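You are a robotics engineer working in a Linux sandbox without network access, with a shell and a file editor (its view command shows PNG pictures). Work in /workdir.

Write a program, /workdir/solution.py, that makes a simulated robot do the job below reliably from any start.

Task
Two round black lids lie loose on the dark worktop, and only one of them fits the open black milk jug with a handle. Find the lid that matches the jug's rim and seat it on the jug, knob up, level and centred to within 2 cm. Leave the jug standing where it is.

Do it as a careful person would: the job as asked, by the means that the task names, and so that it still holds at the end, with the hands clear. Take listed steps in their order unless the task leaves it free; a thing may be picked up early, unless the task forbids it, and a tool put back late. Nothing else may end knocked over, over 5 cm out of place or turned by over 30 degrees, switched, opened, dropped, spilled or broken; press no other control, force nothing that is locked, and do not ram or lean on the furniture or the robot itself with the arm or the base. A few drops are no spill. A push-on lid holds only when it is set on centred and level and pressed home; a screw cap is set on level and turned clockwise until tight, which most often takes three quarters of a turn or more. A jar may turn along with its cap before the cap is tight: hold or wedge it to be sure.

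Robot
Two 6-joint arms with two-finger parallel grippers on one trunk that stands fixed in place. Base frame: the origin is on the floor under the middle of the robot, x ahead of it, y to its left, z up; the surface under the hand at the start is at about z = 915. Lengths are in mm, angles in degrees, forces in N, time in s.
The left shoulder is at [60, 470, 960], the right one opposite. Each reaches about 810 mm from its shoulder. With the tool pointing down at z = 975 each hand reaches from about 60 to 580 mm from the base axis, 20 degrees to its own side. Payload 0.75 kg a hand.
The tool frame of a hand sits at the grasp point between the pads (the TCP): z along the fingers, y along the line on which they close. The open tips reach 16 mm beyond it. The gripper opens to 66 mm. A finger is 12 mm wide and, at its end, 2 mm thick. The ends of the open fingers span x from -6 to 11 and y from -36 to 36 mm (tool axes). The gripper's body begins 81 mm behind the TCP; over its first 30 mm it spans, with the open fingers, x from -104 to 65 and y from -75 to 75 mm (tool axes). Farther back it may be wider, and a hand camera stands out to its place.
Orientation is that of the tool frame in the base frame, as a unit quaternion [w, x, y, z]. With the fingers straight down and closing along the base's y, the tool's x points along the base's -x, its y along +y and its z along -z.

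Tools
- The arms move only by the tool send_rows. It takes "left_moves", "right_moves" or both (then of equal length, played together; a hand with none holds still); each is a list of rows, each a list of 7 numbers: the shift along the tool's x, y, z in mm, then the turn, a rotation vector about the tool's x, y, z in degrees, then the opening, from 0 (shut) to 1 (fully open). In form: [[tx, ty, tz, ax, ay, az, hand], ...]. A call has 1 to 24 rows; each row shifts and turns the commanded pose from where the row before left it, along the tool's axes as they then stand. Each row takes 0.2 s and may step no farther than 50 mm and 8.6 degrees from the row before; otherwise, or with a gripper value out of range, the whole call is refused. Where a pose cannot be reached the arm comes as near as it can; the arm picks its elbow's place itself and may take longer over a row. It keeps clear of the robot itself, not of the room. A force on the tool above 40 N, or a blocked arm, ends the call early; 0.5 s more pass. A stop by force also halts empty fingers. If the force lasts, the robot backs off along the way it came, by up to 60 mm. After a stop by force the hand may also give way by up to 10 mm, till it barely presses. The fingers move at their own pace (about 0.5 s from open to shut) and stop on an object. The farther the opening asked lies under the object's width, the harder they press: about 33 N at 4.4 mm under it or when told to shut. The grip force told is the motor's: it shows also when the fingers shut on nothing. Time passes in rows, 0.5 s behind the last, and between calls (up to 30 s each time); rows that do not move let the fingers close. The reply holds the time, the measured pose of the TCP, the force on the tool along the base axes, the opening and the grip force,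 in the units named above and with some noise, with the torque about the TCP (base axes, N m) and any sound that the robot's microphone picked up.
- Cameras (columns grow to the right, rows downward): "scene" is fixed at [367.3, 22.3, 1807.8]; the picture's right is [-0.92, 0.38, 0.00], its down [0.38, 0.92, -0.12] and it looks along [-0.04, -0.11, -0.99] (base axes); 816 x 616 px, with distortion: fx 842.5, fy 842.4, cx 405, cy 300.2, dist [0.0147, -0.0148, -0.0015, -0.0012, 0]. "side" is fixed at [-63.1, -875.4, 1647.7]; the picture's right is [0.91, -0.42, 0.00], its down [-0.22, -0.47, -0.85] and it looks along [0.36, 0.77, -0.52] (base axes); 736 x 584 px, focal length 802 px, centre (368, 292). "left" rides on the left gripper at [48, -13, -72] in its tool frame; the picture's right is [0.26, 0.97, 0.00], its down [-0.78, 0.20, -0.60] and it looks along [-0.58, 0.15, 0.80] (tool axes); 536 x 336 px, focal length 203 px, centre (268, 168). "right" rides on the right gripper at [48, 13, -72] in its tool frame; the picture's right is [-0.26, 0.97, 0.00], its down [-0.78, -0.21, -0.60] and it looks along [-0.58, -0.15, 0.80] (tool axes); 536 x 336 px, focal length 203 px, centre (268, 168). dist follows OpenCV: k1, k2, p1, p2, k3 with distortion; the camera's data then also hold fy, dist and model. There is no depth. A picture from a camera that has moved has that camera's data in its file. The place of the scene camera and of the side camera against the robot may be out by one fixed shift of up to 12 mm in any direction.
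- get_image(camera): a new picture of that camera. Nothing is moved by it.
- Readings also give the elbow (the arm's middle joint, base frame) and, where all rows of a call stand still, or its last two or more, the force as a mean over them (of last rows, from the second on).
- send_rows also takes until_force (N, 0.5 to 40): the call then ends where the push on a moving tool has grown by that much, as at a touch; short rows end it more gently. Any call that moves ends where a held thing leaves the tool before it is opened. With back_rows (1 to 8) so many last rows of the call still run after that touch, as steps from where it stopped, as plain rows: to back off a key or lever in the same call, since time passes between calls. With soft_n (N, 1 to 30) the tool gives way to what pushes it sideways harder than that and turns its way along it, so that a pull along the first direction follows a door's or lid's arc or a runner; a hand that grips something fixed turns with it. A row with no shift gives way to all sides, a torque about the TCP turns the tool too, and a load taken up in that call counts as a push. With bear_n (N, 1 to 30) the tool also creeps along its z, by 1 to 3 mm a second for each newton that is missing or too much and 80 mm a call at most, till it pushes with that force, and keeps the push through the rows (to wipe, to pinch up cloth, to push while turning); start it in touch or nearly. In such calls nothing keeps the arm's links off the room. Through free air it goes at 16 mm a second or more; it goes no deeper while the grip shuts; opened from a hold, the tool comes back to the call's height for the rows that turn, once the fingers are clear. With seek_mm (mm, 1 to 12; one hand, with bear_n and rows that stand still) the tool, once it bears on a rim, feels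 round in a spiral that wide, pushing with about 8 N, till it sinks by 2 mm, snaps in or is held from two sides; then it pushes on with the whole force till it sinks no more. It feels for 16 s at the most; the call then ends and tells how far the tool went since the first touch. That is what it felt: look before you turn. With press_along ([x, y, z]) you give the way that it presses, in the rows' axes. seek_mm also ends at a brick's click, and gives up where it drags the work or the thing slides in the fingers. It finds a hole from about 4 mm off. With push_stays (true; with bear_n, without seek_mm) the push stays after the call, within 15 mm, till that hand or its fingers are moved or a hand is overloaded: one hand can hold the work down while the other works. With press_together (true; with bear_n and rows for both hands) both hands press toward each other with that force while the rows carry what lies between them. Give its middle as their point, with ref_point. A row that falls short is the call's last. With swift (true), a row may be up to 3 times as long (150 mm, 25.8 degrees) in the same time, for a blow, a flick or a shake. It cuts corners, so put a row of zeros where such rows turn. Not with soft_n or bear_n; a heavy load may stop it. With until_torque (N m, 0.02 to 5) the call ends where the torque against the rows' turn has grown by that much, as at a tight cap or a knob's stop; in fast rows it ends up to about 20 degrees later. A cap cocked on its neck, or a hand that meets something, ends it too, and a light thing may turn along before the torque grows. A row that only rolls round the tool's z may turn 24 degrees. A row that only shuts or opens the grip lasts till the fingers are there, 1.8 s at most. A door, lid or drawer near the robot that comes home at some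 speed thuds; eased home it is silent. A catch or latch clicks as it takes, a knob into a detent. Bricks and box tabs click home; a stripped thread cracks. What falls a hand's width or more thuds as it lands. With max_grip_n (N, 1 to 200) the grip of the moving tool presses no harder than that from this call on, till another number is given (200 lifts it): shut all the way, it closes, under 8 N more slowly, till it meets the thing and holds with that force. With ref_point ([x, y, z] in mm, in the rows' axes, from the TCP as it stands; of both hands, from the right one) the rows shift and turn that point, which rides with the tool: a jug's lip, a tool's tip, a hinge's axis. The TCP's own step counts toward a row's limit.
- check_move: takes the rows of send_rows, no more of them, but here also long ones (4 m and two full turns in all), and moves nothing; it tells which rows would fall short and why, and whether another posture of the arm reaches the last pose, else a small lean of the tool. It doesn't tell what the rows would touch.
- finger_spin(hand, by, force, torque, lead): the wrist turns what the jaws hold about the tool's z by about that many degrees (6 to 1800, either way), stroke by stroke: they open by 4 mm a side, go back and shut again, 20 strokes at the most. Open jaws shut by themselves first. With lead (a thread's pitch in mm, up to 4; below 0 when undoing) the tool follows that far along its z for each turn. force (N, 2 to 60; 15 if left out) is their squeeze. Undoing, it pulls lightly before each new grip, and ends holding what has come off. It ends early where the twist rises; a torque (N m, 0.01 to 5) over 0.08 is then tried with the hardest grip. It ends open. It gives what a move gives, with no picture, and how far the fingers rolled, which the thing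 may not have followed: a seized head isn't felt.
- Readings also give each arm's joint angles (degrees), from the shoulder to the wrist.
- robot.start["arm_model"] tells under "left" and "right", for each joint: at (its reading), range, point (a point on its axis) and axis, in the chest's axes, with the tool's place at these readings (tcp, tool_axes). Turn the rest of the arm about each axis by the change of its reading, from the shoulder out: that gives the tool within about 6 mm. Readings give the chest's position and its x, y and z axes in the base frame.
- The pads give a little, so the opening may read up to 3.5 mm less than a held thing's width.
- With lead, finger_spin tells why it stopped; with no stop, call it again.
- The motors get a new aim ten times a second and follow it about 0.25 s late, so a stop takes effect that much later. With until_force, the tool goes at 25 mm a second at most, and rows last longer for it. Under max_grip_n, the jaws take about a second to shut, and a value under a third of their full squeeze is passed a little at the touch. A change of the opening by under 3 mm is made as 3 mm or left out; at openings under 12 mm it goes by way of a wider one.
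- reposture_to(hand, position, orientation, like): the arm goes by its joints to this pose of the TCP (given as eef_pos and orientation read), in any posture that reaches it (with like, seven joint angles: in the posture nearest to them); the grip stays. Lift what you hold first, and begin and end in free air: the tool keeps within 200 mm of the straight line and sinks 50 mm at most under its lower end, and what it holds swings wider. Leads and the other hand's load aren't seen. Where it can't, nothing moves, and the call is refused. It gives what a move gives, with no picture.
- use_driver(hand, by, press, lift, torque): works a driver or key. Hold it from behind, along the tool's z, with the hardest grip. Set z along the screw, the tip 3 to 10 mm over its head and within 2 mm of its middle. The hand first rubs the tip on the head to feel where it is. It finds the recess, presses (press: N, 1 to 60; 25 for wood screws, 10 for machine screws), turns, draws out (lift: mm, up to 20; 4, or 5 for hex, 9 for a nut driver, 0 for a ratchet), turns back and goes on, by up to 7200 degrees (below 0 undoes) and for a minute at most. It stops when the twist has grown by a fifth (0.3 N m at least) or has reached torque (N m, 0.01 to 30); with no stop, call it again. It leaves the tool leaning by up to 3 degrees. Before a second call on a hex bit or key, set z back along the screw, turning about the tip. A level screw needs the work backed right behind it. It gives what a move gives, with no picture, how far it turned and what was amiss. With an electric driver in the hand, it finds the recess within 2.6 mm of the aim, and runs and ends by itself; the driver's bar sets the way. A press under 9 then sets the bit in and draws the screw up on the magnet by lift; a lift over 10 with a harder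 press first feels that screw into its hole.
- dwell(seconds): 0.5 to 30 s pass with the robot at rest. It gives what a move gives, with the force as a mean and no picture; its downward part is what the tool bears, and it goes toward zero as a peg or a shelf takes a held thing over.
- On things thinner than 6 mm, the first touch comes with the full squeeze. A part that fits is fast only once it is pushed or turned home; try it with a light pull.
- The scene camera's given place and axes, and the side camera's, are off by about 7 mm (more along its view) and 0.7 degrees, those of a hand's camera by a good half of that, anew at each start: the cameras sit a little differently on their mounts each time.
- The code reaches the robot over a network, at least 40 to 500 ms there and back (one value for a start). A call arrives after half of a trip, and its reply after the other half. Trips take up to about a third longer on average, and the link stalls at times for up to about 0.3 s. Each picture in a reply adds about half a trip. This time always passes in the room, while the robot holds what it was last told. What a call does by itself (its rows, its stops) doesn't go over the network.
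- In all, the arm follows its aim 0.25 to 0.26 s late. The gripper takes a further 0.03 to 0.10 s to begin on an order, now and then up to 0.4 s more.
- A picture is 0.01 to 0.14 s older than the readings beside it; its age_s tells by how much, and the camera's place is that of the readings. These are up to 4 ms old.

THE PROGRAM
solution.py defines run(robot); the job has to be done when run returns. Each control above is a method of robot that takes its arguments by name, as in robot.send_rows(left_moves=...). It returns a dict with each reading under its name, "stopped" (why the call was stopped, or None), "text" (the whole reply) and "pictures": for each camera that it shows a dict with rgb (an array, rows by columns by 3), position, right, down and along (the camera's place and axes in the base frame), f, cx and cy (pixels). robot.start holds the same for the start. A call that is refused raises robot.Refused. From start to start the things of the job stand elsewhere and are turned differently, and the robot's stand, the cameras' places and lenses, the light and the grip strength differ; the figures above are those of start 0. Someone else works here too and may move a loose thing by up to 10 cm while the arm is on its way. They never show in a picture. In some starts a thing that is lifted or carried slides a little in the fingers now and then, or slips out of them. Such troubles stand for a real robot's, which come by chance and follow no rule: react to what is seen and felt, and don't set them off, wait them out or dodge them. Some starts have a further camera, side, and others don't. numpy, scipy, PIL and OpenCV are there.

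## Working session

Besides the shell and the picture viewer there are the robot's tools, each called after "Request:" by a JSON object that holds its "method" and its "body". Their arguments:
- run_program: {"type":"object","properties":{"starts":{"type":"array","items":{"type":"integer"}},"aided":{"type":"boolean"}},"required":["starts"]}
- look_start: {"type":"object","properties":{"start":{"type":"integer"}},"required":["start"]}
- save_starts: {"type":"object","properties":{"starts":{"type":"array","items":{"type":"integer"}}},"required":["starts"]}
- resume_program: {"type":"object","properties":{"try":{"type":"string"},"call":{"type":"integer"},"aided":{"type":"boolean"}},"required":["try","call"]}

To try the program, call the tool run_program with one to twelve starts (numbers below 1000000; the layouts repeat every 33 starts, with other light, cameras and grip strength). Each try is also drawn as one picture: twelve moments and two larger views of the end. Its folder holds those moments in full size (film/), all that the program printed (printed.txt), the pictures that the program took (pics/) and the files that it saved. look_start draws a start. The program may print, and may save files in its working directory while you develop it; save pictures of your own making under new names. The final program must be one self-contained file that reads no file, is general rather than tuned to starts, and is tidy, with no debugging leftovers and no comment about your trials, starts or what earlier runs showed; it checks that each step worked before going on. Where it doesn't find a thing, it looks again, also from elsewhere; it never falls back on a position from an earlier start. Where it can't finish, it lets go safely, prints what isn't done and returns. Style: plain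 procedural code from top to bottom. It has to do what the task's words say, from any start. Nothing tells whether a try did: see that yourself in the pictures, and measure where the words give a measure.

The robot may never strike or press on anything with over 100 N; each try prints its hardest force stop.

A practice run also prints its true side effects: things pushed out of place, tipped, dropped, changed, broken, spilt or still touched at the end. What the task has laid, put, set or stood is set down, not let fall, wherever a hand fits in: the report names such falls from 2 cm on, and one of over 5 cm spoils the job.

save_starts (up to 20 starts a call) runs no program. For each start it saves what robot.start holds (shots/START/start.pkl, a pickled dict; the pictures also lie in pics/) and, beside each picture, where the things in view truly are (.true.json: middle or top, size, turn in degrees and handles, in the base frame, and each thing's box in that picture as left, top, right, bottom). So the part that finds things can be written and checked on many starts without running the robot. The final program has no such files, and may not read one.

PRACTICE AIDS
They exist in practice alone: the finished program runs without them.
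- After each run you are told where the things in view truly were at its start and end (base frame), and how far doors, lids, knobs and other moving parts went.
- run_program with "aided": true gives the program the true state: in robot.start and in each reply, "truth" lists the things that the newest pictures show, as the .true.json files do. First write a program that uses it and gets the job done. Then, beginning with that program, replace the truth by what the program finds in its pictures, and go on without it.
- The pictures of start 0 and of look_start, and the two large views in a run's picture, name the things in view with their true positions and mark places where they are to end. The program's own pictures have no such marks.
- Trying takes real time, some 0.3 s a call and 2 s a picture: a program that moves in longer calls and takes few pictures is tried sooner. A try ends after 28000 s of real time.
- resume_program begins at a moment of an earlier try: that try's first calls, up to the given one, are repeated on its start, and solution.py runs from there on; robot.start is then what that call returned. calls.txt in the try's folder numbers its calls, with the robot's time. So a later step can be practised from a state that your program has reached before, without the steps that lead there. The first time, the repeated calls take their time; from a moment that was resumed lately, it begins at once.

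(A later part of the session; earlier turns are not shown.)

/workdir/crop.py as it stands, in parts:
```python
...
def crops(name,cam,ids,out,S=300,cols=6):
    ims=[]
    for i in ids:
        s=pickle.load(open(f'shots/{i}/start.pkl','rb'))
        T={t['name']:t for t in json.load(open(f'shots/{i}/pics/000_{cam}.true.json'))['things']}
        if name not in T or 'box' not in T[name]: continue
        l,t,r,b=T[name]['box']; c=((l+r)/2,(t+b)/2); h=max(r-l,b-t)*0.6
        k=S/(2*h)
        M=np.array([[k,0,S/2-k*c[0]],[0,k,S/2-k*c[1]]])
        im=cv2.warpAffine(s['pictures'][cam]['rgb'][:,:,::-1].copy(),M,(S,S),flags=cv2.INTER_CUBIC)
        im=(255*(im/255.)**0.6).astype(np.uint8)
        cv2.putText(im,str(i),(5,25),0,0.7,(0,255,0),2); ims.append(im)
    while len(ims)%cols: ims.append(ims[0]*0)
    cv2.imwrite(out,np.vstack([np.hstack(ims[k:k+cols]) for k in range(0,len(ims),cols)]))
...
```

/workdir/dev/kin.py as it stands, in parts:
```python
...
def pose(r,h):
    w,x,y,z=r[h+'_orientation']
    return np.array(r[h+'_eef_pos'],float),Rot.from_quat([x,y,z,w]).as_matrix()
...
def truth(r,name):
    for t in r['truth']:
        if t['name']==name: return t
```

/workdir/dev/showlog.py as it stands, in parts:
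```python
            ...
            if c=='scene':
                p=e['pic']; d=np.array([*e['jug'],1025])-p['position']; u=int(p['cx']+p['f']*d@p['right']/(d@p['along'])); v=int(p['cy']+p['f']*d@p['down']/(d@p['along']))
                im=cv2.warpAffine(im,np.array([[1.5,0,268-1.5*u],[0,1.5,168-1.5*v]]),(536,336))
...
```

View /tmp/a.png

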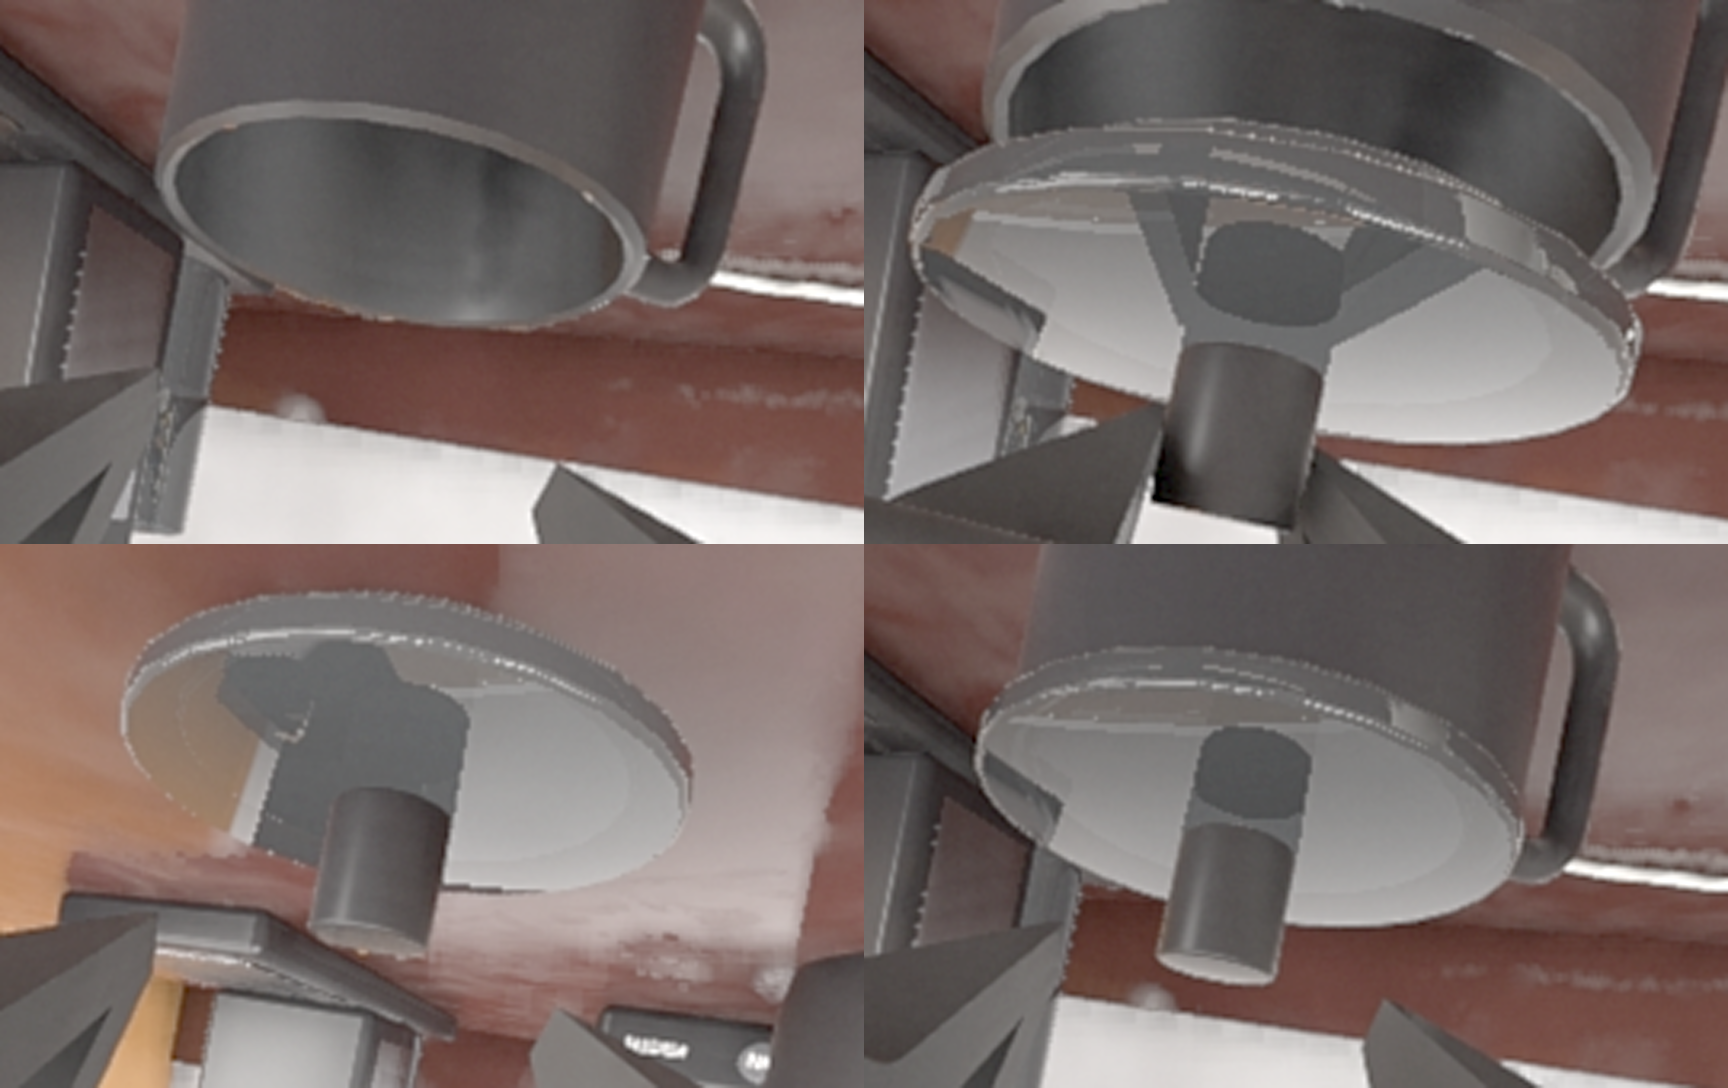

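```bash
cd /workdir; cat > dev/vis.py <<'E'
import cv2, numpy as np
from scipy import ndimage
UP=np.array([0,0,1.])
def unit(v): return v/np.linalg.norm(v,axis=-1,keepdims=True)
def project(pic,P):
    d=np.asarray(P,float)-pic['position']
    z=np.maximum(d@pic['along'],1.0)
    x,y=d@pic['right']/z,d@pic['down']/z
    if 'dist' in pic:
        k1,k2,p1,p2,k3=pic['dist']
        r2=np.minimum(x*x+y*y,1.5)
        k=1+r2*(k1+r2*(k2+r2*k3))
        x,y=x*k+2*p1*x*y+p2*(r2+2*x*x),y*k+p1*(r2+2*y*y)+2*p2*x*y
    return np.stack([pic['cx']+pic['f']*x,pic['cy']+pic.get('fy',pic['f'])*y],-1)-0.5
def sample(img,uv):
    flat=uv.reshape(-1,2).astype(np.float32)
    n=len(flat)
    flat=np.pad(flat,((0,-n%1024),(0,0))).reshape(-1,1024,2)
    out=cv2.remap(img,flat,None,cv2.INTER_LINEAR)
    return out.reshape(-1,*img.shape[2:])[:n].reshape(uv.shape[:-1]+img.shape[2:])
def inside(pic,uv,margin=2):
    h,w=pic['rgb'].shape[:2]
    return (uv[...,0]>margin)&(uv[...,0]<w-1-margin)&(uv[...,1]>margin)&(uv[...,1]<h-1-margin)
def edge_map(pic):
    """thin edges as (cos 2a, sin 2a) times a strength between 0 and 1"""
    if 'edges' in pic: return pic['edges']
    img=cv2.GaussianBlur(np.sqrt(pic['rgb'].astype(np.float32)/255+0.01),(0,0),0.9)
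    r,g,b=cv2.split(img)
    img=cv2.merge([(r+g+b)/3,1.5*(r-g),0.7*(g-b)])
    gx,gy=cv2.Scharr(img,-1,1,0)/32,cv2.Scharr(img,-1,0,1)/32
    c,s=(gx*gx-gy*gy).sum(2),(2*gx*gy).sum(2)
    power=np.hypot(c,s)
    angle=np.arctan2(s,c)/2
    v,u=np.indices(power.shape,dtype=np.float32)
    du,dv=np.cos(angle),np.sin(angle)
    ridge=(power>=cv2.remap(power,u+du,v+dv,cv2.INTER_LINEAR))&(power>=cv2.remap(power,u-du,v-dv,cv2.INTER_LINEAR))
    floor=max(8*np.percentile(power,35),0.004**2)
    pic['edges']=cv2.merge([c,s])*(ridge/(power+floor)/np.maximum(abs(du),abs(dv)))[...,None]
    return pic['edges']
LID=dict(rings=[(46.6,10,'all',64),(46.8,6.2,'near',48),(11,34,'all',14),(11,10,'near',14)],walls=[(11,12,32,7)])
JUG=dict(rings=[(45,0,'all',56),(42,0,'all',56),(44.5,-109,'near',32)],walls=[(45,-100,-4,16)])
def outline(shape,centre,axis,eye):
    """points and tangents, relative to centre"""
    view=eye-centre
    a=unit(view-axis*(view@axis)); b=np.cross(axis,a)
    dist=view@a
    pts,tan=[],[]
    for r,z,part,n in shape['rings']:
        t=(np.arange(n)+.5)*2*np.pi/n
        if part=='near': t=t[np.cos(t)*dist>r]
        c,s=np.cos(t)[:,None],np.sin(t)[:,None]
        pts.append(r*(c*a+s*b)+z*axis); tan.append(c*b-s*a)
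    for r,z0,z1,n in shape['walls']:
        if dist>1.2*r:
            c=r/dist
            for s in (np.sqrt(1-c*c),-np.sqrt(1-c*c)):
                pts.append(r*(c*a+s*b)+np.linspace(z0,z1,n)[:,None]*axis); tan.append(np.tile(axis,(n,1)))
    return np.vstack(pts),np.vstack(tan)
def traced(pic,P,T):
    uv=project(pic,P)
    t=unit(project(pic,P+0.5*T)-uv+1e-9)
    n=np.stack([-t[...,1],t[...,0]],-1)
    return uv,n,np.stack([n[...,0]**2-n[...,1]**2,2*n[...,0]*n[...,1]],-1)
def visible(pic,uv,hidden):
    ok=inside(pic,uv)
    if hidden is not None: ok&=sample(hidden,uv)<0.5
    return ok
def refine(pic,shape,centre,axis,hidden=None,lean=5.,sigmas=(3,2.5,2,1.5,1.2,1,1,.8,.8),zs=50.):
    edges=edge_map(pic); c0,a0=centre,axis
    d=np.arange(-6,6.01,.5)
    for sg in sigmas:
        rel,T=outline(shape,centre,axis,pic['position'])
        uv,n,o=traced(pic,centre+rel,T)
        ok=visible(pic,uv,hidden)
        if ok.sum()<20: return centre,axis,0.,0
        rel,uv,n,o=rel[ok],uv[ok],n[ok],o[ok]
        e=sample(edges,uv[:,None]+d[:,None]*n[:,None])
        mag=np.linalg.norm(e,axis=-1)
        prof=mag*np.clip((e*o[:,None]).sum(-1)/(mag+1e-6),0,1)**4
        w=prof*np.exp(-d*d/(2*sg*sg))*.5
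        tot=w.sum(1); off=(w*d).sum(1)/(tot+1e-6); wt=tot/(tot+.25)
        moves=[np.tile(k,(len(rel),1)) for k in np.eye(3)]+[np.cross(k,rel)*np.pi/180 for k in np.eye(3)[:2]]
        J=np.stack([((project(pic,centre+rel+.2*m)-uv)*n).sum(1)/.2 for m in moves],1)
        prior=np.array([1/50,1/50,1/zs,1/lean,1/lean])**2*sg*sg*4
        dev=np.r_[centre-c0,np.degrees(np.cross(a0,axis))[:2]]
        step=np.linalg.solve(J.T@(wt[:,None]*J)+np.diag(prior),J.T@(wt*off)-prior*dev)*1.3
        centre=centre+step[:3]; axis=unit(axis+np.cross([*np.radians(step[3:]),0],axis))
    return centre,axis,float(np.minimum(tot,1).mean()),int(ok.sum())
def locate(pic,shape,centre,axis,span,hidden=None,lean=5.,tries=6,zs=50.):
    """search round centre within span (x,y,z)"""
    mm=np.linalg.norm(centre-pic['position'])/pic['f']
    step=max(2*mm,(np.prod(2*np.array(span,float))/12000)**(1/3))
    axes=[np.arange(-(s//step),s//step+1)*step for s in span]
    grid=np.stack(np.meshgrid(*axes,indexing='ij'),-1)
    rel,T=outline(shape,centre,axis,pic['position'])
    uv,n,o=traced(pic,centre+grid[...,None,:]+rel[::2],T[::2])
    blur=max(1.2,.5*step/mm)
    e=sample(cv2.GaussianBlur(edge_map(pic),(0,0),blur)*blur*2.5,uv)
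    ok=visible(pic,uv,hidden)
    score=(np.clip((e*o).sum(-1),0,1)*ok).sum(-1)/(ok.sum(-1)+10)
    peaks=np.argwhere(score==ndimage.maximum_filter(score,3))
    peaks=sorted(peaks,key=lambda k:-score[tuple(k)])[:tries]
    fits=[refine(pic,shape,c,axis,hidden,lean,zs=zs) for c in [centre]+[centre+grid[tuple(k)] for k in peaks]]
    return max(fits,key=lambda f:f[2]*f[3]/(f[3]+20))
def cover(pic,centre,axis):
    rel,_=outline(dict(rings=[(48,10,'all',48),(48,5.5,'all',48),(41,0,'all',48),(12,34,'all',12)],walls=[]),centre,axis,pic['position'])
    m=np.zeros(pic['rgb'].shape[:2],np.float32)
    cv2.fillConvexPoly(m,cv2.convexHull(project(pic,centre+rel).round().astype(np.int32)),1)
    return cv2.dilate(m,np.ones((3,3)))
def draw(pic,fits,k=2):
    im=cv2.resize((255*(pic['rgb'][:,:,::-1]/255.)**.6).astype(np.uint8),None,fx=k,fy=k,interpolation=cv2.INTER_CUBIC)
    for shape,f,col in fits:
        rel,_=outline(shape,f[0],f[1],pic['position'])
        for u,v in (project(pic,f[0]+rel)+.5)*k-.5:
            if abs(u)<5000 and abs(v)<5000: cv2.circle(im,(int(u*16),int(v*16)),16,col,-1,cv2.LINE_AA,4)
    return im
E
cat > /tmp/t.py <<'E'
import sys,time; sys.path.insert(0,'dev')
from kin import *; from vis import *
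ims=[]
for s in (57,46,48):
  L=pickle.load(open(f'runs/006_start{s}/log.pkl','rb'))
  for e in L:
    if e['cam']!=e['h'] or e['tag']=='park': continue
    pic=e['pic']; fits=[]; hid=None; t0=time.time(); out=''
    l=truth(e,'frother lid')
    if not e['tag'].startswith('jug') and s==57:
        c=np.array(l['centre'])-[0,0,17]; f=locate(pic,LID,c,UP,(15,15,12)); fits.append((LID,f,(0,255,0))); hid=cover(pic,*f[:2])
        out+=f' lid {f[0]-c} {np.degrees(f[1][:2])} {f[2]:.2f} {f[3]}'
    if e['tag'].startswith('jug') or e['tag'] in ('high','hover','down','left'):
        c=np.array([*e['jug'],1025.]); f=locate(pic,JUG,c,UP,(15,15,12),hid); fits.append((JUG,f,(0,255,255)))
        out+=f' jug {f[0]-c} {np.degrees(f[1][:2])} {f[2]:.2f} {f[3]}'
    if fits:
        print(s,e['tag'],out,'%.1fs'%(time.time()-t0))
        if s==57 and e['tag'] in ('jug far','jug near','lid far','lid near','shut','high','hover','down','left'): ims.append(draw(pic,fits)[:340,300:880])
cv2.imwrite('/tmp/a.png',np.vstack([np.hstack(ims[k:k+3]) for k in range(0,9,3)]))
E
python3 /tmp/t.py
```

```text
57 jug far  jug [11.01  2.29  0.58] [-0.32  1.63] 0.60 135 0.2s
57 jug near  jug [9.09 2.36 1.39] [-0.51  1.39] 0.62 123 0.3s
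57 jug over  jug [8.8  2.17 0.78] [-0.47  1.08] 0.58 85 0.2s
57 jug over +  jug [5.9  5.36 2.5 ] [0.22 1.62] 0.53 84 0.2s
57 jug over -  jug [9.23 2.18 0.55] [-0.4   1.25] 0.66 91 0.2s
57 lid far  lid [ 6.98  2.43 -0.24] [0.49 0.31] 0.58 97 0.1s
57 lid near  lid [7.74 2.65 0.52] [0.45 1.  ] 0.53 116 0.2s
57 lid over  lid [7.96 2.46 0.6 ] [0.5  1.02] 0.48 114 0.2s
57 lid down  lid [8.9  2.3  0.67] [-0.03  1.25] 0.42 114 0.2s
57 shut  lid [8.37 2.56 0.75] [0.   1.03] 0.41 114 0.2s
57 lifted  lid [7.64 2.69 0.9 ] [1.19 0.45] 0.41 114 0.2s
57 side out  lid [8.4  4.07 1.76] [-2.73  1.87] 0.43 114 0.2s
57 high  lid [8.14 2.68 0.78] [-2.21  0.5 ] 0.37 114 jug [ 9.19  1.94 -0.74] [0.29 1.42] 0.70 28 0.4s
57 hover  lid [8.5  2.17 1.52] [-2.1   1.41] 0.43 114 jug [8.57 2.64 0.72] [0.42 0.89] 0.77 40 0.4s
57 down  lid [9.17 2.19 0.73] [-0.08  0.88] 0.42 114 jug [-14.58   2.16  -7.16] [0.56 0.62] 0.28 29 0.4s
57 open  lid [7.78 2.49 1.16] [0.11 1.1 ] 0.43 114 0.2s
57 left  lid [6.8  2.84 1.58] [0.2  1.24] 0.53 116 jug [ 7.38  2.52 11.28] [-1.78  0.28] 0.32 29 0.3s
46 jug far  jug [1.16 4.25 8.63] [ 3.58 -5.83] 0.68 158 0.1s
46 jug near  jug [-2.2   6.11  6.44] [ 3.41 -5.92] 0.59 136 0.2s
46 jug over  jug [-4.22  7.01  5.23] [ 2.55 -4.77] 0.53 100 0.2s
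46 jug over +  jug [-3.85  6.96  5.09] [ 3.54 -5.36] 0.59 103 0.2s
46 jug over -  jug [-3.27  7.1   5.67] [ 3.3  -5.33] 0.61 100 0.2s
46 high  jug [-4.41  7.59  5.28] [ 3.25 -5.2 ] 0.65 93 0.2s
46 hover  jug [-3.02  6.53  4.97] [ 4.12 -5.39] 0.54 111 0.2s
46 down  jug [ 4.89  6.81 -3.11] [-0.35 -2.18] 0.28 129 0.2s
46 left  jug [-3.39  7.2   5.4 ] [ 3.04 -5.2 ] 0.56 131 0.2s
48 jug far  jug [ 2.81  3.3  -0.87] [-0.64 -1.2 ] 0.51 149 0.1s
48 jug near  jug [2.7  3.69 0.01] [ 0.23 -1.69] 0.50 128 0.2s
48 jug over  jug [ 3.05  3.7  -0.36] [ 0.82 -1.4 ] 0.51 102 0.2s
48 jug over +  jug [ 3.    3.7  -0.19] [ 1.01 -1.35] 0.46 97 0.2s
48 jug over -  jug [3.06 3.78 0.2 ] [ 1.   -1.47] 0.48 94 0.2s
48 high  jug [ 2.84  4.14 -0.07] [ 1.39 -1.29] 0.46 82 0.2s
48 hover  jug [2.89 3.93 0.14] [ 1.14 -1.73] 0.48 92 0.2s
48 down  jug [3.31 2.92 1.15] [-0.5  -1.75] 0.49 125 0.2s
48 left  jug [ 2.79  3.19 -0.31] [ 0.84 -1.74] 0.56 128 0.2s
```

View /tmp/a.png

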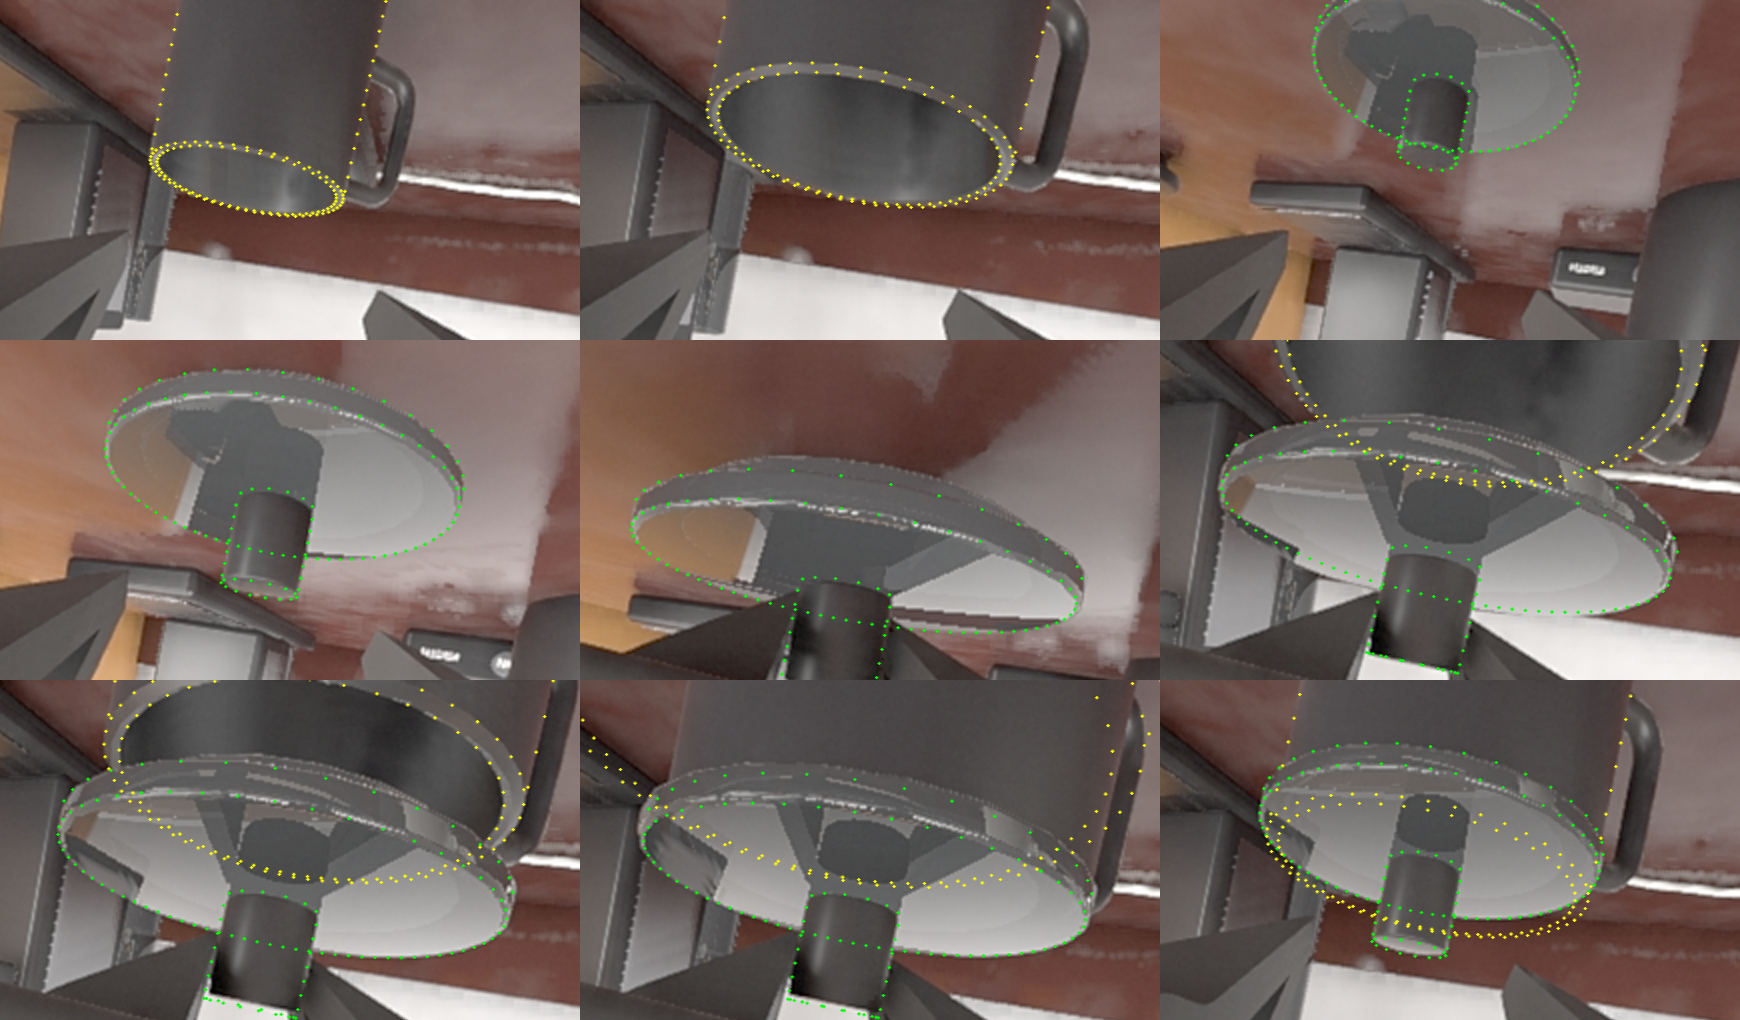

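```bash
cd /workdir; cat > /tmp/t.py <<'E'
import sys,time; sys.path.insert(0,'dev')
from kin import *; from vis import *
ims=[]
for s in (57,46,48):
  L=pickle.load(open(f'runs/006_start{s}/log.pkl','rb'))
  P=[e['pic'] for e in L if e['cam']==e['h'] and e['tag'].startswith(('jug','lid','park'))]
  E=np.mean([edge_map(p) for p in P],0)
  im=np.clip(np.linalg.norm(E,axis=2)*255,0,255).astype(np.uint8)
  ims.append(im)
  e=L[3]; p,R=e['pose']; pic=e['pic']; print(e['h'],R.T@(pic['position']-p),R.T@pic['along'],R.T@pic['right'])
a=cv2.merge([ims[0],ims[2],ims[1][:,::-1]])
a=cv2.resize(a[80:,100:480],None,fx=4,fy=4,interpolation=cv2.INTER_NEAREST)
for x in range(100,480,20): cv2.putText(a,str(x),((x-100)*4,12),0,.4,(255,255,255),1); cv2.line(a,((x-100)*4,14),((x-100)*4,24),(255,255,255))
for y in range(100,336,20): cv2.putText(a,str(y),(0,(y-80)*4),0,.4,(255,255,255),1)
cv2.imwrite('/tmp/a.png',a)
for i in range(0,40,5):
  s=pickle.load(open(f'shots/{i}/start.pkl','rb')); print([(c,s['pictures'][c]['f'],s['pictures'][c]['rgb'].shape,'dist' in s['pictures'][c]) for c in ('left','right')], s['left_finger_gap'])
E
python3 /tmp/t.py
```

```text
left [ 48.78 -12.6  -73.25] [-0.58  0.15  0.8 ] [ 0.25  0.97 -0.  ]
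right [ 48.12  12.7  -71.78] [-0.57 -0.15  0.8 ] [-0.26  0.97  0.  ]
left [ 47.75 -12.02 -71.94] [-0.58  0.15  0.8 ] [ 0.26  0.97 -0.  ]
[('left', 202.7, (336, 536, 3), False), ('right', 202.7, (336, 536, 3), False)] 65.9
[('left', 202.7, (336, 536, 3), False), ('right', 202.7, (336, 536, 3), False)] 65.9
[('left', 202.7, (336, 536, 3), False), ('right', 202.7, (336, 536, 3), False)] 66.0
[('left', 202.7, (336, 536, 3), False), ('right', 202.7, (336, 536, 3), False)] 66.0
[('left', 202.7, (336, 536, 3), False), ('right', 202.7, (336, 536, 3), False)] 66.0
[('left', 202.7, (336, 536, 3), False), ('right', 202.7, (336, 536, 3), False)] 65.9
[('left', 202.7, (336, 536, 3), False), ('right', 202.7, (336, 536, 3), False)] 65.9
[('left', 202.7, (336, 536, 3), False), ('right', 202.7, (336, 536, 3), False)] 65.9
```

View /tmp/a.png

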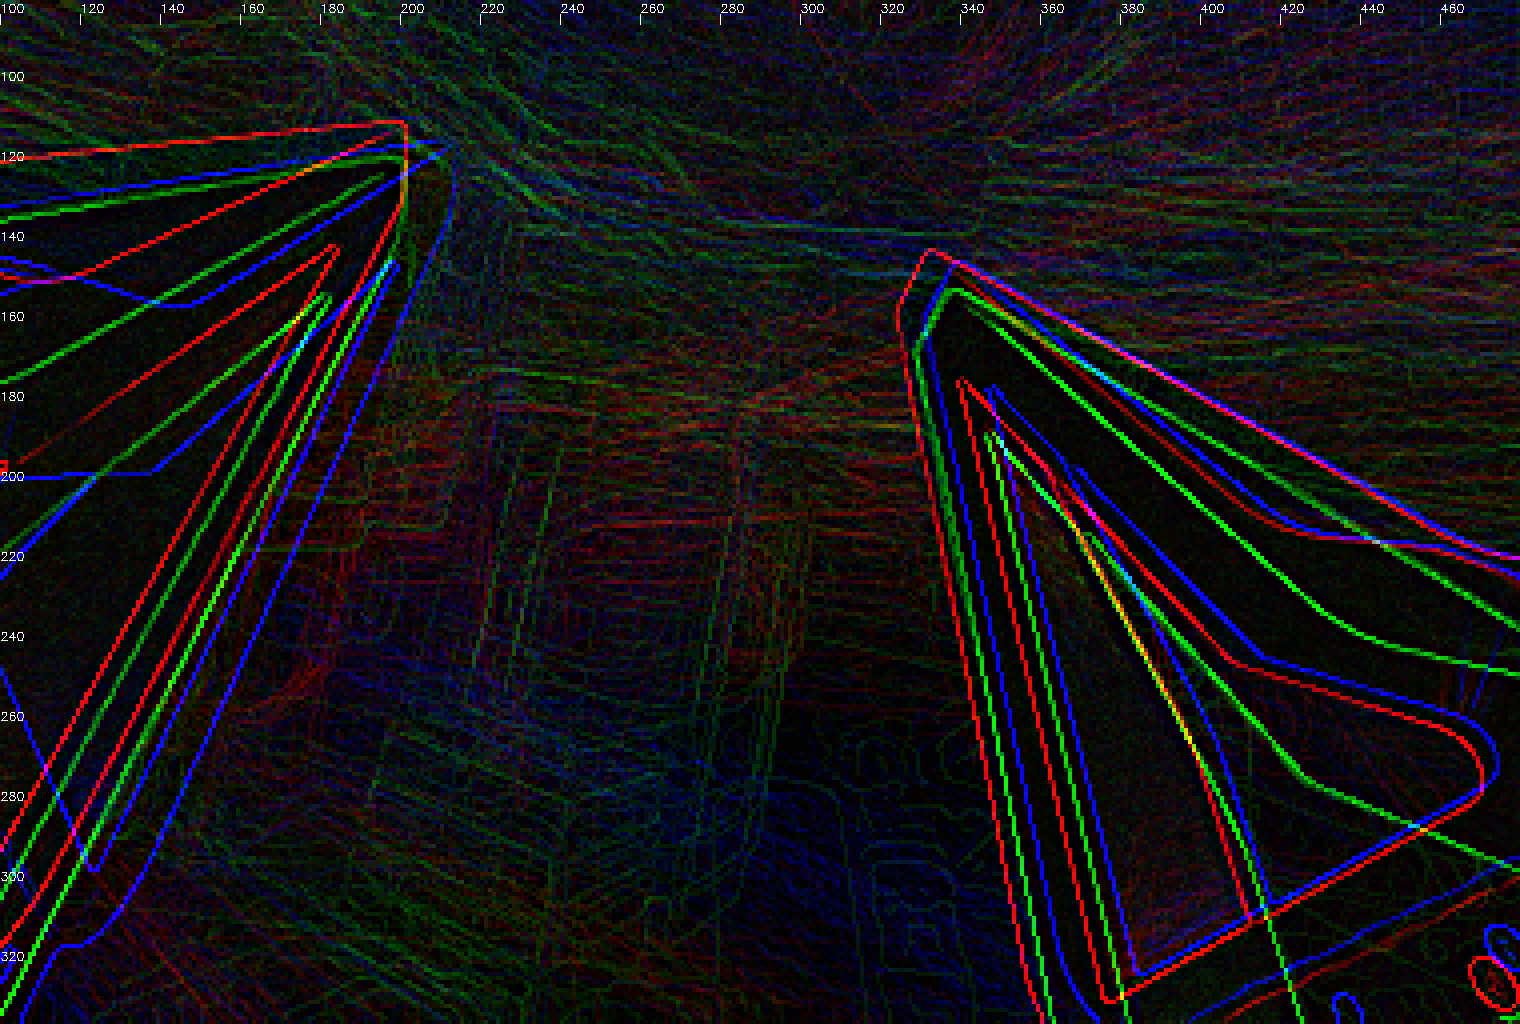

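```bash
cd /workdir; cat > dev/fing.py <<'E'
import sys,time; sys.path.insert(0,'dev')
from kin import *; from vis import *
from scipy.optimize import least_squares
def toolpic(s,h):
    p,R=pose(s,h); pic=s['pictures'][h]
    return dict(pic,position=R.T@(pic['position']-p),**{k:R.T@pic[k] for k in ('right','down','along')})
S=[pickle.load(open(f'shots/{i}/start.pkl','rb')) for i in range(40)]
P=[toolpic(s,h) for s in S for h in ('left','right')]
print(np.mean([p['position'] for p in P[::2]],0),np.std([p['position'] for p in P[::2]],0))
pic=P[0]
def bp(u,v,y):
    d=pic['along']+pic['right']*(u-267.5)/pic['f']+pic['down']*(v-167.5)/pic['f']
    return pic['position']+d*(y-pic['position'][1])/d[1]
for n,a,b in [('A',(205,116),(337,148)),('B',(205,137),(328,164)),('far',(112,320),(360,320)),('crease',(130,155),(415,212)),('W',(187,149),(344,182)),('Wfar',(108,305),(378,320)),('Wnear',(125,192),(410,250))]:
    print(n,bp(*a,-33),bp(*b,33))
for y in (40,45,50,55): print('sil',bp(100,130,-y),bp(450,214,y))
E
python3 dev/fing.py
```

```text
[ 48.44 -12.67 -72.39] [0.9  0.85 0.15]
A [ -1.71 -33.    29.51] [ 6.98 33.   10.79]
B [-17.2  -33.    34.36] [-2.94 33.   11.06]
far [-17.68 -33.   -55.36] [-15.92  33.   -51.12]
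crease [ 18.76 -33.   -38.28] [ 19.04  33.   -38.87]
W [ -3.78 -33.    -0.36] [ 1.78 33.   -8.18]
Wfar [-10.65 -33.   -54.63] [ -8.2   33.   -53.32]
Wnear [ 11.87 -33.   -41.92] [ 12.   33.  -44.9]
sil [ 20.93 -40.   -35.02] [ 21.58  40.   -40.09]
sil [ 16.21 -45.   -28.31] [ 19.12  45.   -37.  ]
sil [ 11.49 -50.   -21.6 ] [ 16.67  50.   -33.91]
sil [  6.77 -55.   -14.9 ] [ 14.21  55.   -30.82]
```

```bash
cd /workdir; cat >> dev/fing.py <<'E'
V=np.array([[6,33,16],[-6,33,16],[-16.5,33,-53],[19,33,-38],[0,33,-5],[-9,33,-54],[12,33,-43],[21,41,-38],[6,34,16.]])
SEG=[(0,1,8),(1,2,16),(0,3,10),(4,5,10),(4,6,10),(8,7,16)]
def pts(V):
    P=np.vstack([V[a]+(V[b]-V[a])*((np.arange(n)+.5)/n)[:,None]*(1 if n==8 else .85) for a,b,n in SEG]); T=np.vstack([np.tile(unit(V[b]-V[a]),(n,1)) for a,b,n in SEG])
    return np.vstack([P,P*[1,-1,1]]),np.vstack([T,T*[1,-1,1]])
d=np.arange(-6,6.01,.5)
def meas(pic,X,T,sg):
    uv,n,o=traced(pic,X,T); e=sample(edge_map(pic),uv[:,None]+d[:,None]*n[:,None]); mag=np.linalg.norm(e,axis=-1)
    w=mag*np.clip((e*o[:,None]).sum(-1)/(mag+1e-6),0,1)**4*np.exp(-d*d/(2*sg*sg))*.5
    tot=w.sum(1); return uv+n*((w*d).sum(1)/(tot+1e-6))[:,None],n,np.sqrt(tot/(tot+.25)),np.minimum(tot,1).mean()
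g=np.arange(-9,9.1,.75); G=np.stack(np.meshgrid(g,g,g,indexing='ij'),-1).reshape(-1,3)
for rnd in range(3):
    X,T=pts(V); C=[]
    for pic in P:
        uv,n,o=traced(pic,G[:,None]+X[::2],T[::2]); e=sample(cv2.GaussianBlur(edge_map(pic),(0,0),2)*5,uv)
        C.append(G[np.clip((e*o).sum(-1),0,1).mean(1).argmax()])
    C=np.array(C)
    for sg in (3,2.5,2,1.5,1.2,1):
        M=[meas(p,pts(V)[0]+c,pts(V)[1],sg) for p,c in zip(P,C)]
        def res(v,c,p,m): return ((project(p,pts(v.reshape(-1,3))[0]+c)-m[0])*m[1]).sum(1)*m[2]
        C=np.array([least_squares(lambda c:res(V,c,p,m),c0,max_nfev=4).x for p,m,c0 in zip(P,M,C)])
        V0=V.copy()
        V=least_squares(lambda v:np.concatenate([res(v,c,p,m) for p,m,c in zip(P,M,C)]+[(v-V0.ravel())*1.]),V.ravel(),max_nfev=4).x.reshape(-1,3)
        sh=C.mean(0)*[1,0,1]; V=V+sh; C-=sh
    print(np.mean([m[3] for m in M]),np.min([m[3] for m in M]),C[::2].mean(0),C[1::2].mean(0),C.std(0),np.abs(C).max(0))
print(V.round(1).tolist())
ims=[]
for k in (0,1,12,13,30,31):
    im=(255*(P[k]['rgb'][:,:,::-1]/255.)**.6).astype(np.uint8).copy()
    for u,v in project(P[k],pts(V)[0]+C[k]): cv2.circle(im,(int(u*16),int(v*16)),14,(0,255,0),-1,cv2.LINE_AA,4)
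    ims.append(im[80:])
cv2.imwrite('/tmp/a.png',np.vstack([np.hstack(ims[:3]),np.hstack(ims[3:])]))
E
time python3 dev/fing.py | tail -4
```

```text
0.7202742771289833 0.6013302586686903 [-0.05 -0.92  0.08] [ 0.05  1.09 -0.08] [3.17 2.47 3.79] [8.12 6.39 9.22]
0.7204333689238271 0.5988411507422153 [-0.05 -0.92  0.07] [ 0.05  1.09 -0.07] [3.17 2.47 3.79] [8.13 6.39 9.21]
0.7208124438501257 0.5945642450910034 [-0.05 -0.92  0.07] [ 0.05  1.09 -0.07] [3.17 2.47 3.78] [8.13 6.39 9.21]
[[11.8, 29.8, 8.4], [2.6, 29.8, 8.4], [-19.0, 35.7, -53.3], [20.5, 35.8, -40.3], [5.9, 31.5, -7.1], [-10.6, 36.0, -53.3], [12.9, 35.6, -44.3], [20.6, 51.7, -36.4], [10.1, 30.0, 14.4]]
real	1m3.905s
user	1m8.475s
sys	0m1.899s
```

View /tmp/a.png

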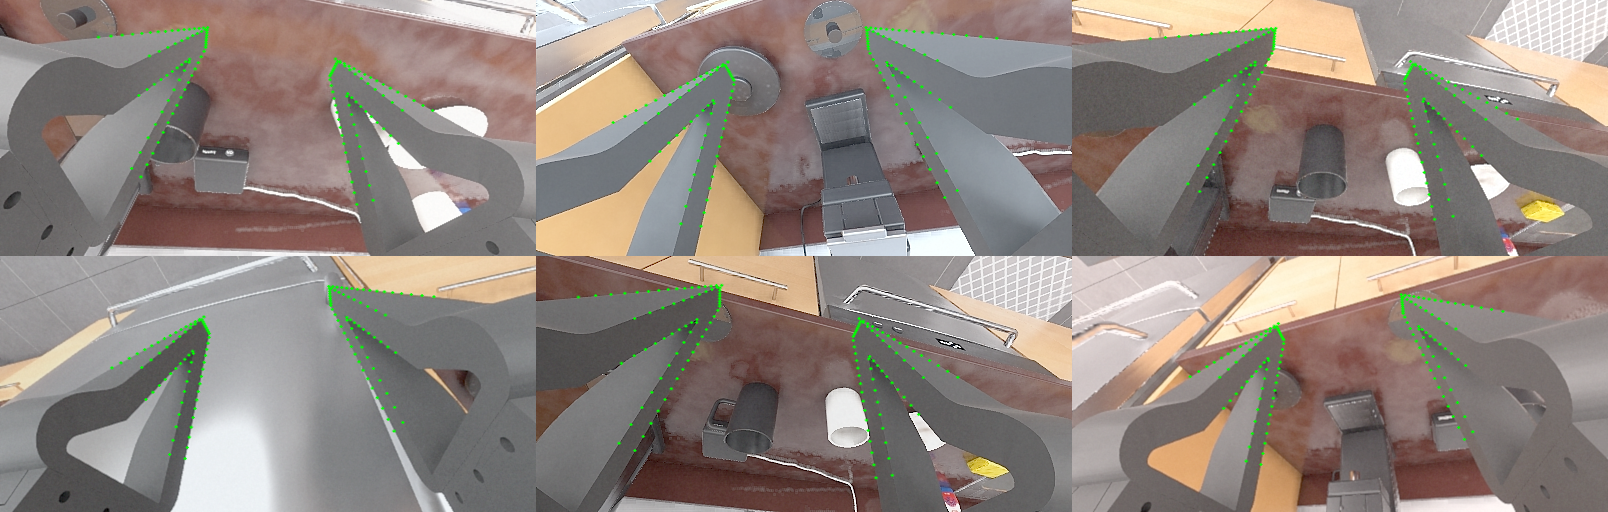

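Request:
{"method": "save_starts", "body": {"starts": [40,41,42,43,44,45,47,49,50,51,52,53,54,55,56,58,59,60,61,62]}}

```text
shots/40: start.pkl, pics/000_scene.true.json, pics/000_right.true.json, pics/000_left.true.json, pics/000_side.true.json
shots/41: start.pkl, pics/000_scene.true.json, pics/000_right.true.json, pics/000_left.true.json, pics/000_side.true.json
shots/42: start.pkl, pics/000_scene.true.json, pics/000_right.true.json, pics/000_left.true.json, pics/000_side.true.json
shots/43: start.pkl, pics/000_scene.true.json, pics/000_right.true.json, pics/000_left.true.json, pics/000_side.true.json
shots/44: start.pkl, pics/000_scene.true.json, pics/000_right.true.json, pics/000_left.true.json, pics/000_side.true.json
shots/45: start.pkl, pics/000_scene.true.json, pics/000_right.true.json, pics/000_left.true.json, pics/000_side.true.json
shots/47: start.pkl, pics/000_scene.true.json, pics/000_right.true.json, pics/000_left.true.json, pics/000_side.true.json
shots/49: start.pkl, pics/000_scene.true.json, pics/000_right.true.json, pics/000_left.true.json, pics/000_side.true.json
shots/50: start.pkl, pics/000_scene.true.json, pics/000_right.true.json, pics/000_left.true.json, pics/000_side.true.json
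shots/51: start.pkl, pics/000_scene.true.json, pics/000_right.true.json, pics/000_left.true.json, pics/000_side.true.json
shots/52: start.pkl, pics/000_scene.true.json, pics/000_right.true.json, pics/000_left.true.json, pics/000_side.true.json
shots/53: start.pkl, pics/000_scene.true.json, pics/000_right.true.json, pics/000_left.true.json, pics/000_side.true.json
shots/54: start.pkl, pics/000_scene.true.json, pics/000_right.true.json, pics/000_left.true.json, pics/000_side.true.json
shots/55: start.pkl, pics/000_scene.true.json, pics/000_right.true.json, pics/000_left.true.json, pics/000_side.true.json
shots/56: start.pkl, pics/000_scene.true.json, pics/000_right.true.json, pics/000_left.true.json, pics/000_side.true.json
shots/58: start.pkl, pics/000_scene.true.json, pics/000_right.true.json, pics/000_left.true.json, pics/000_side.true.json
shots/59: start.pkl, pics/000_scene.true.json, pics/000_right.true.json, pics/000_left.true.json, pics/000_side.true.json
shots/60: start.pkl, pics/000_scene.true.json, pics/000_right.true.json, pics/000_left.true.json, pics/000_side.true.json
shots/61: start.pkl, pics/000_scene.true.json, pics/000_right.true.json, pics/000_left.true.json, pics/000_side.true.json
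shots/62: start.pkl, pics/000_scene.true.json, pics/000_right.true.json, pics/000_left.true.json, pics/000_side.true.json
```

Request:
{"method": "save_starts", "body": {"starts": [63,64,65,66,67,68,69,70,71,72,73,74,75,76,77,78,79,80,81,82]}}

```text
shots/63: start.pkl, pics/000_scene.true.json, pics/000_right.true.json, pics/000_left.true.json, pics/000_side.true.json
shots/64: start.pkl, pics/000_scene.true.json, pics/000_right.true.json, pics/000_left.true.json, pics/000_side.true.json
shots/65: start.pkl, pics/000_scene.true.json, pics/000_right.true.json, pics/000_left.true.json, pics/000_side.true.json
shots/66: start.pkl, pics/000_scene.true.json, pics/000_right.true.json, pics/000_left.true.json, pics/000_side.true.json
shots/67: start.pkl, pics/000_scene.true.json, pics/000_right.true.json, pics/000_left.true.json, pics/000_side.true.json
shots/68: start.pkl, pics/000_scene.true.json, pics/000_right.true.json, pics/000_left.true.json, pics/000_side.true.json
shots/69: start.pkl, pics/000_scene.true.json, pics/000_right.true.json, pics/000_left.true.json, pics/000_side.true.json
shots/70: start.pkl, pics/000_scene.true.json, pics/000_right.true.json, pics/000_left.true.json, pics/000_side.true.json
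shots/71: start.pkl, pics/000_scene.true.json, pics/000_right.true.json, pics/000_left.true.json, pics/000_side.true.json
shots/72: start.pkl, pics/000_scene.true.json, pics/000_right.true.json, pics/000_left.true.json, pics/000_side.true.json
shots/73: start.pkl, pics/000_scene.true.json, pics/000_right.true.json, pics/000_left.true.json, pics/000_side.true.json
shots/74: start.pkl, pics/000_scene.true.json, pics/000_right.true.json, pics/000_left.true.json, pics/000_side.true.json
shots/75: start.pkl, pics/000_scene.true.json, pics/000_right.true.json, pics/000_left.true.json, pics/000_side.true.json
shots/76: start.pkl, pics/000_scene.true.json, pics/000_right.true.json, pics/000_left.true.json, pics/000_side.true.json
shots/77: start.pkl, pics/000_scene.true.json, pics/000_right.true.json, pics/000_left.true.json, pics/000_side.true.json
shots/78: start.pkl, pics/000_scene.true.json, pics/000_right.true.json, pics/000_left.true.json, pics/000_side.true.json
shots/79: start.pkl, pics/000_scene.true.json, pics/000_right.true.json, pics/000_left.true.json, pics/000_side.true.json
shots/80: start.pkl, pics/000_scene.true.json, pics/000_right.true.json, pics/000_left.true.json, pics/000_side.true.json
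shots/81: start.pkl, pics/000_scene.true.json, pics/000_right.true.json, pics/000_left.true.json, pics/000_side.true.json
shots/82: start.pkl, pics/000_scene.true.json, pics/000_right.true.json, pics/000_left.true.json, pics/000_side.true.json
```

```bash
cd /workdir
sed -i 's/^SEG=/V=np.array([[11.8, 29.8, 8.4], [2.6, 29.8, 8.4], [-19.0, 35.7, -53.3], [20.5, 35.8, -40.3], [5.9, 31.5, -7.1], [-10.6, 36.0, -53.3], [12.9, 35.6, -44.3], [20.6, 51.7, -36.4], [10.1, 30.0, 14.4]]); c0=np.array([48.4,0,-72.4]); V=c0+(V-c0)\/.92\nSEG=/; s/range(3):/range(1):/; s/for i in range(40)/for i in sorted(map(int,__import__("os").listdir("shots")))/' dev/fing.py; python3 dev/fing.py | tail -2
cat > /tmp/t.py <<'E'
import sys,os; sys.path.insert(0,'dev')
from kin import *; from vis import *
ims=[]
for i in list(range(2,80,5))[:12]:
    if not os.path.exists(f'shots/{i}'): i+=1
    s=pickle.load(open(f'shots/{i}/start.pkl','rb')); pic=s['pictures']['scene']
    G=np.stack(np.meshgrid(np.arange(850,200,-3.),np.arange(450,-500,-3.),[915.],indexing='ij'),-1)[:,:,0]
    im=sample(cv2.GaussianBlur(pic['rgb'].astype(np.float32),(0,0),1.2),project(pic,G))
    red=(im[...,0]-im[...,1])/(im.sum(2)+15)
    ims.append(np.hstack([im[...,::-1],cv2.applyColorMap(np.clip(red*1200,0,255).astype(np.uint8),cv2.COLORMAP_JET)]).astype(np.uint8))
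cv2.imwrite('/tmp/a.png',np.vstack([np.hstack(ims[k:k+3]) for k in range(0,12,3)]))
E
python3 /tmp/t.py
```

```text
0.7179531752958503 0.5569351610683402 [ 0.22  0.04 -0.27] [-0.22  0.13  0.27] [3.36 2.35 4.23] [ 9.14  6.12 11.14]
[[8.8, 32.4, 15.1], [-1.1, 32.4, 15.0], [-24.7, 38.8, -52.1], [18.4, 38.9, -38.2], [2.4, 34.3, -1.8], [-15.5, 39.1, -52.1], [10.1, 38.7, -42.3], [18.6, 55.8, -33.9], [6.9, 32.6, 21.8]]
```

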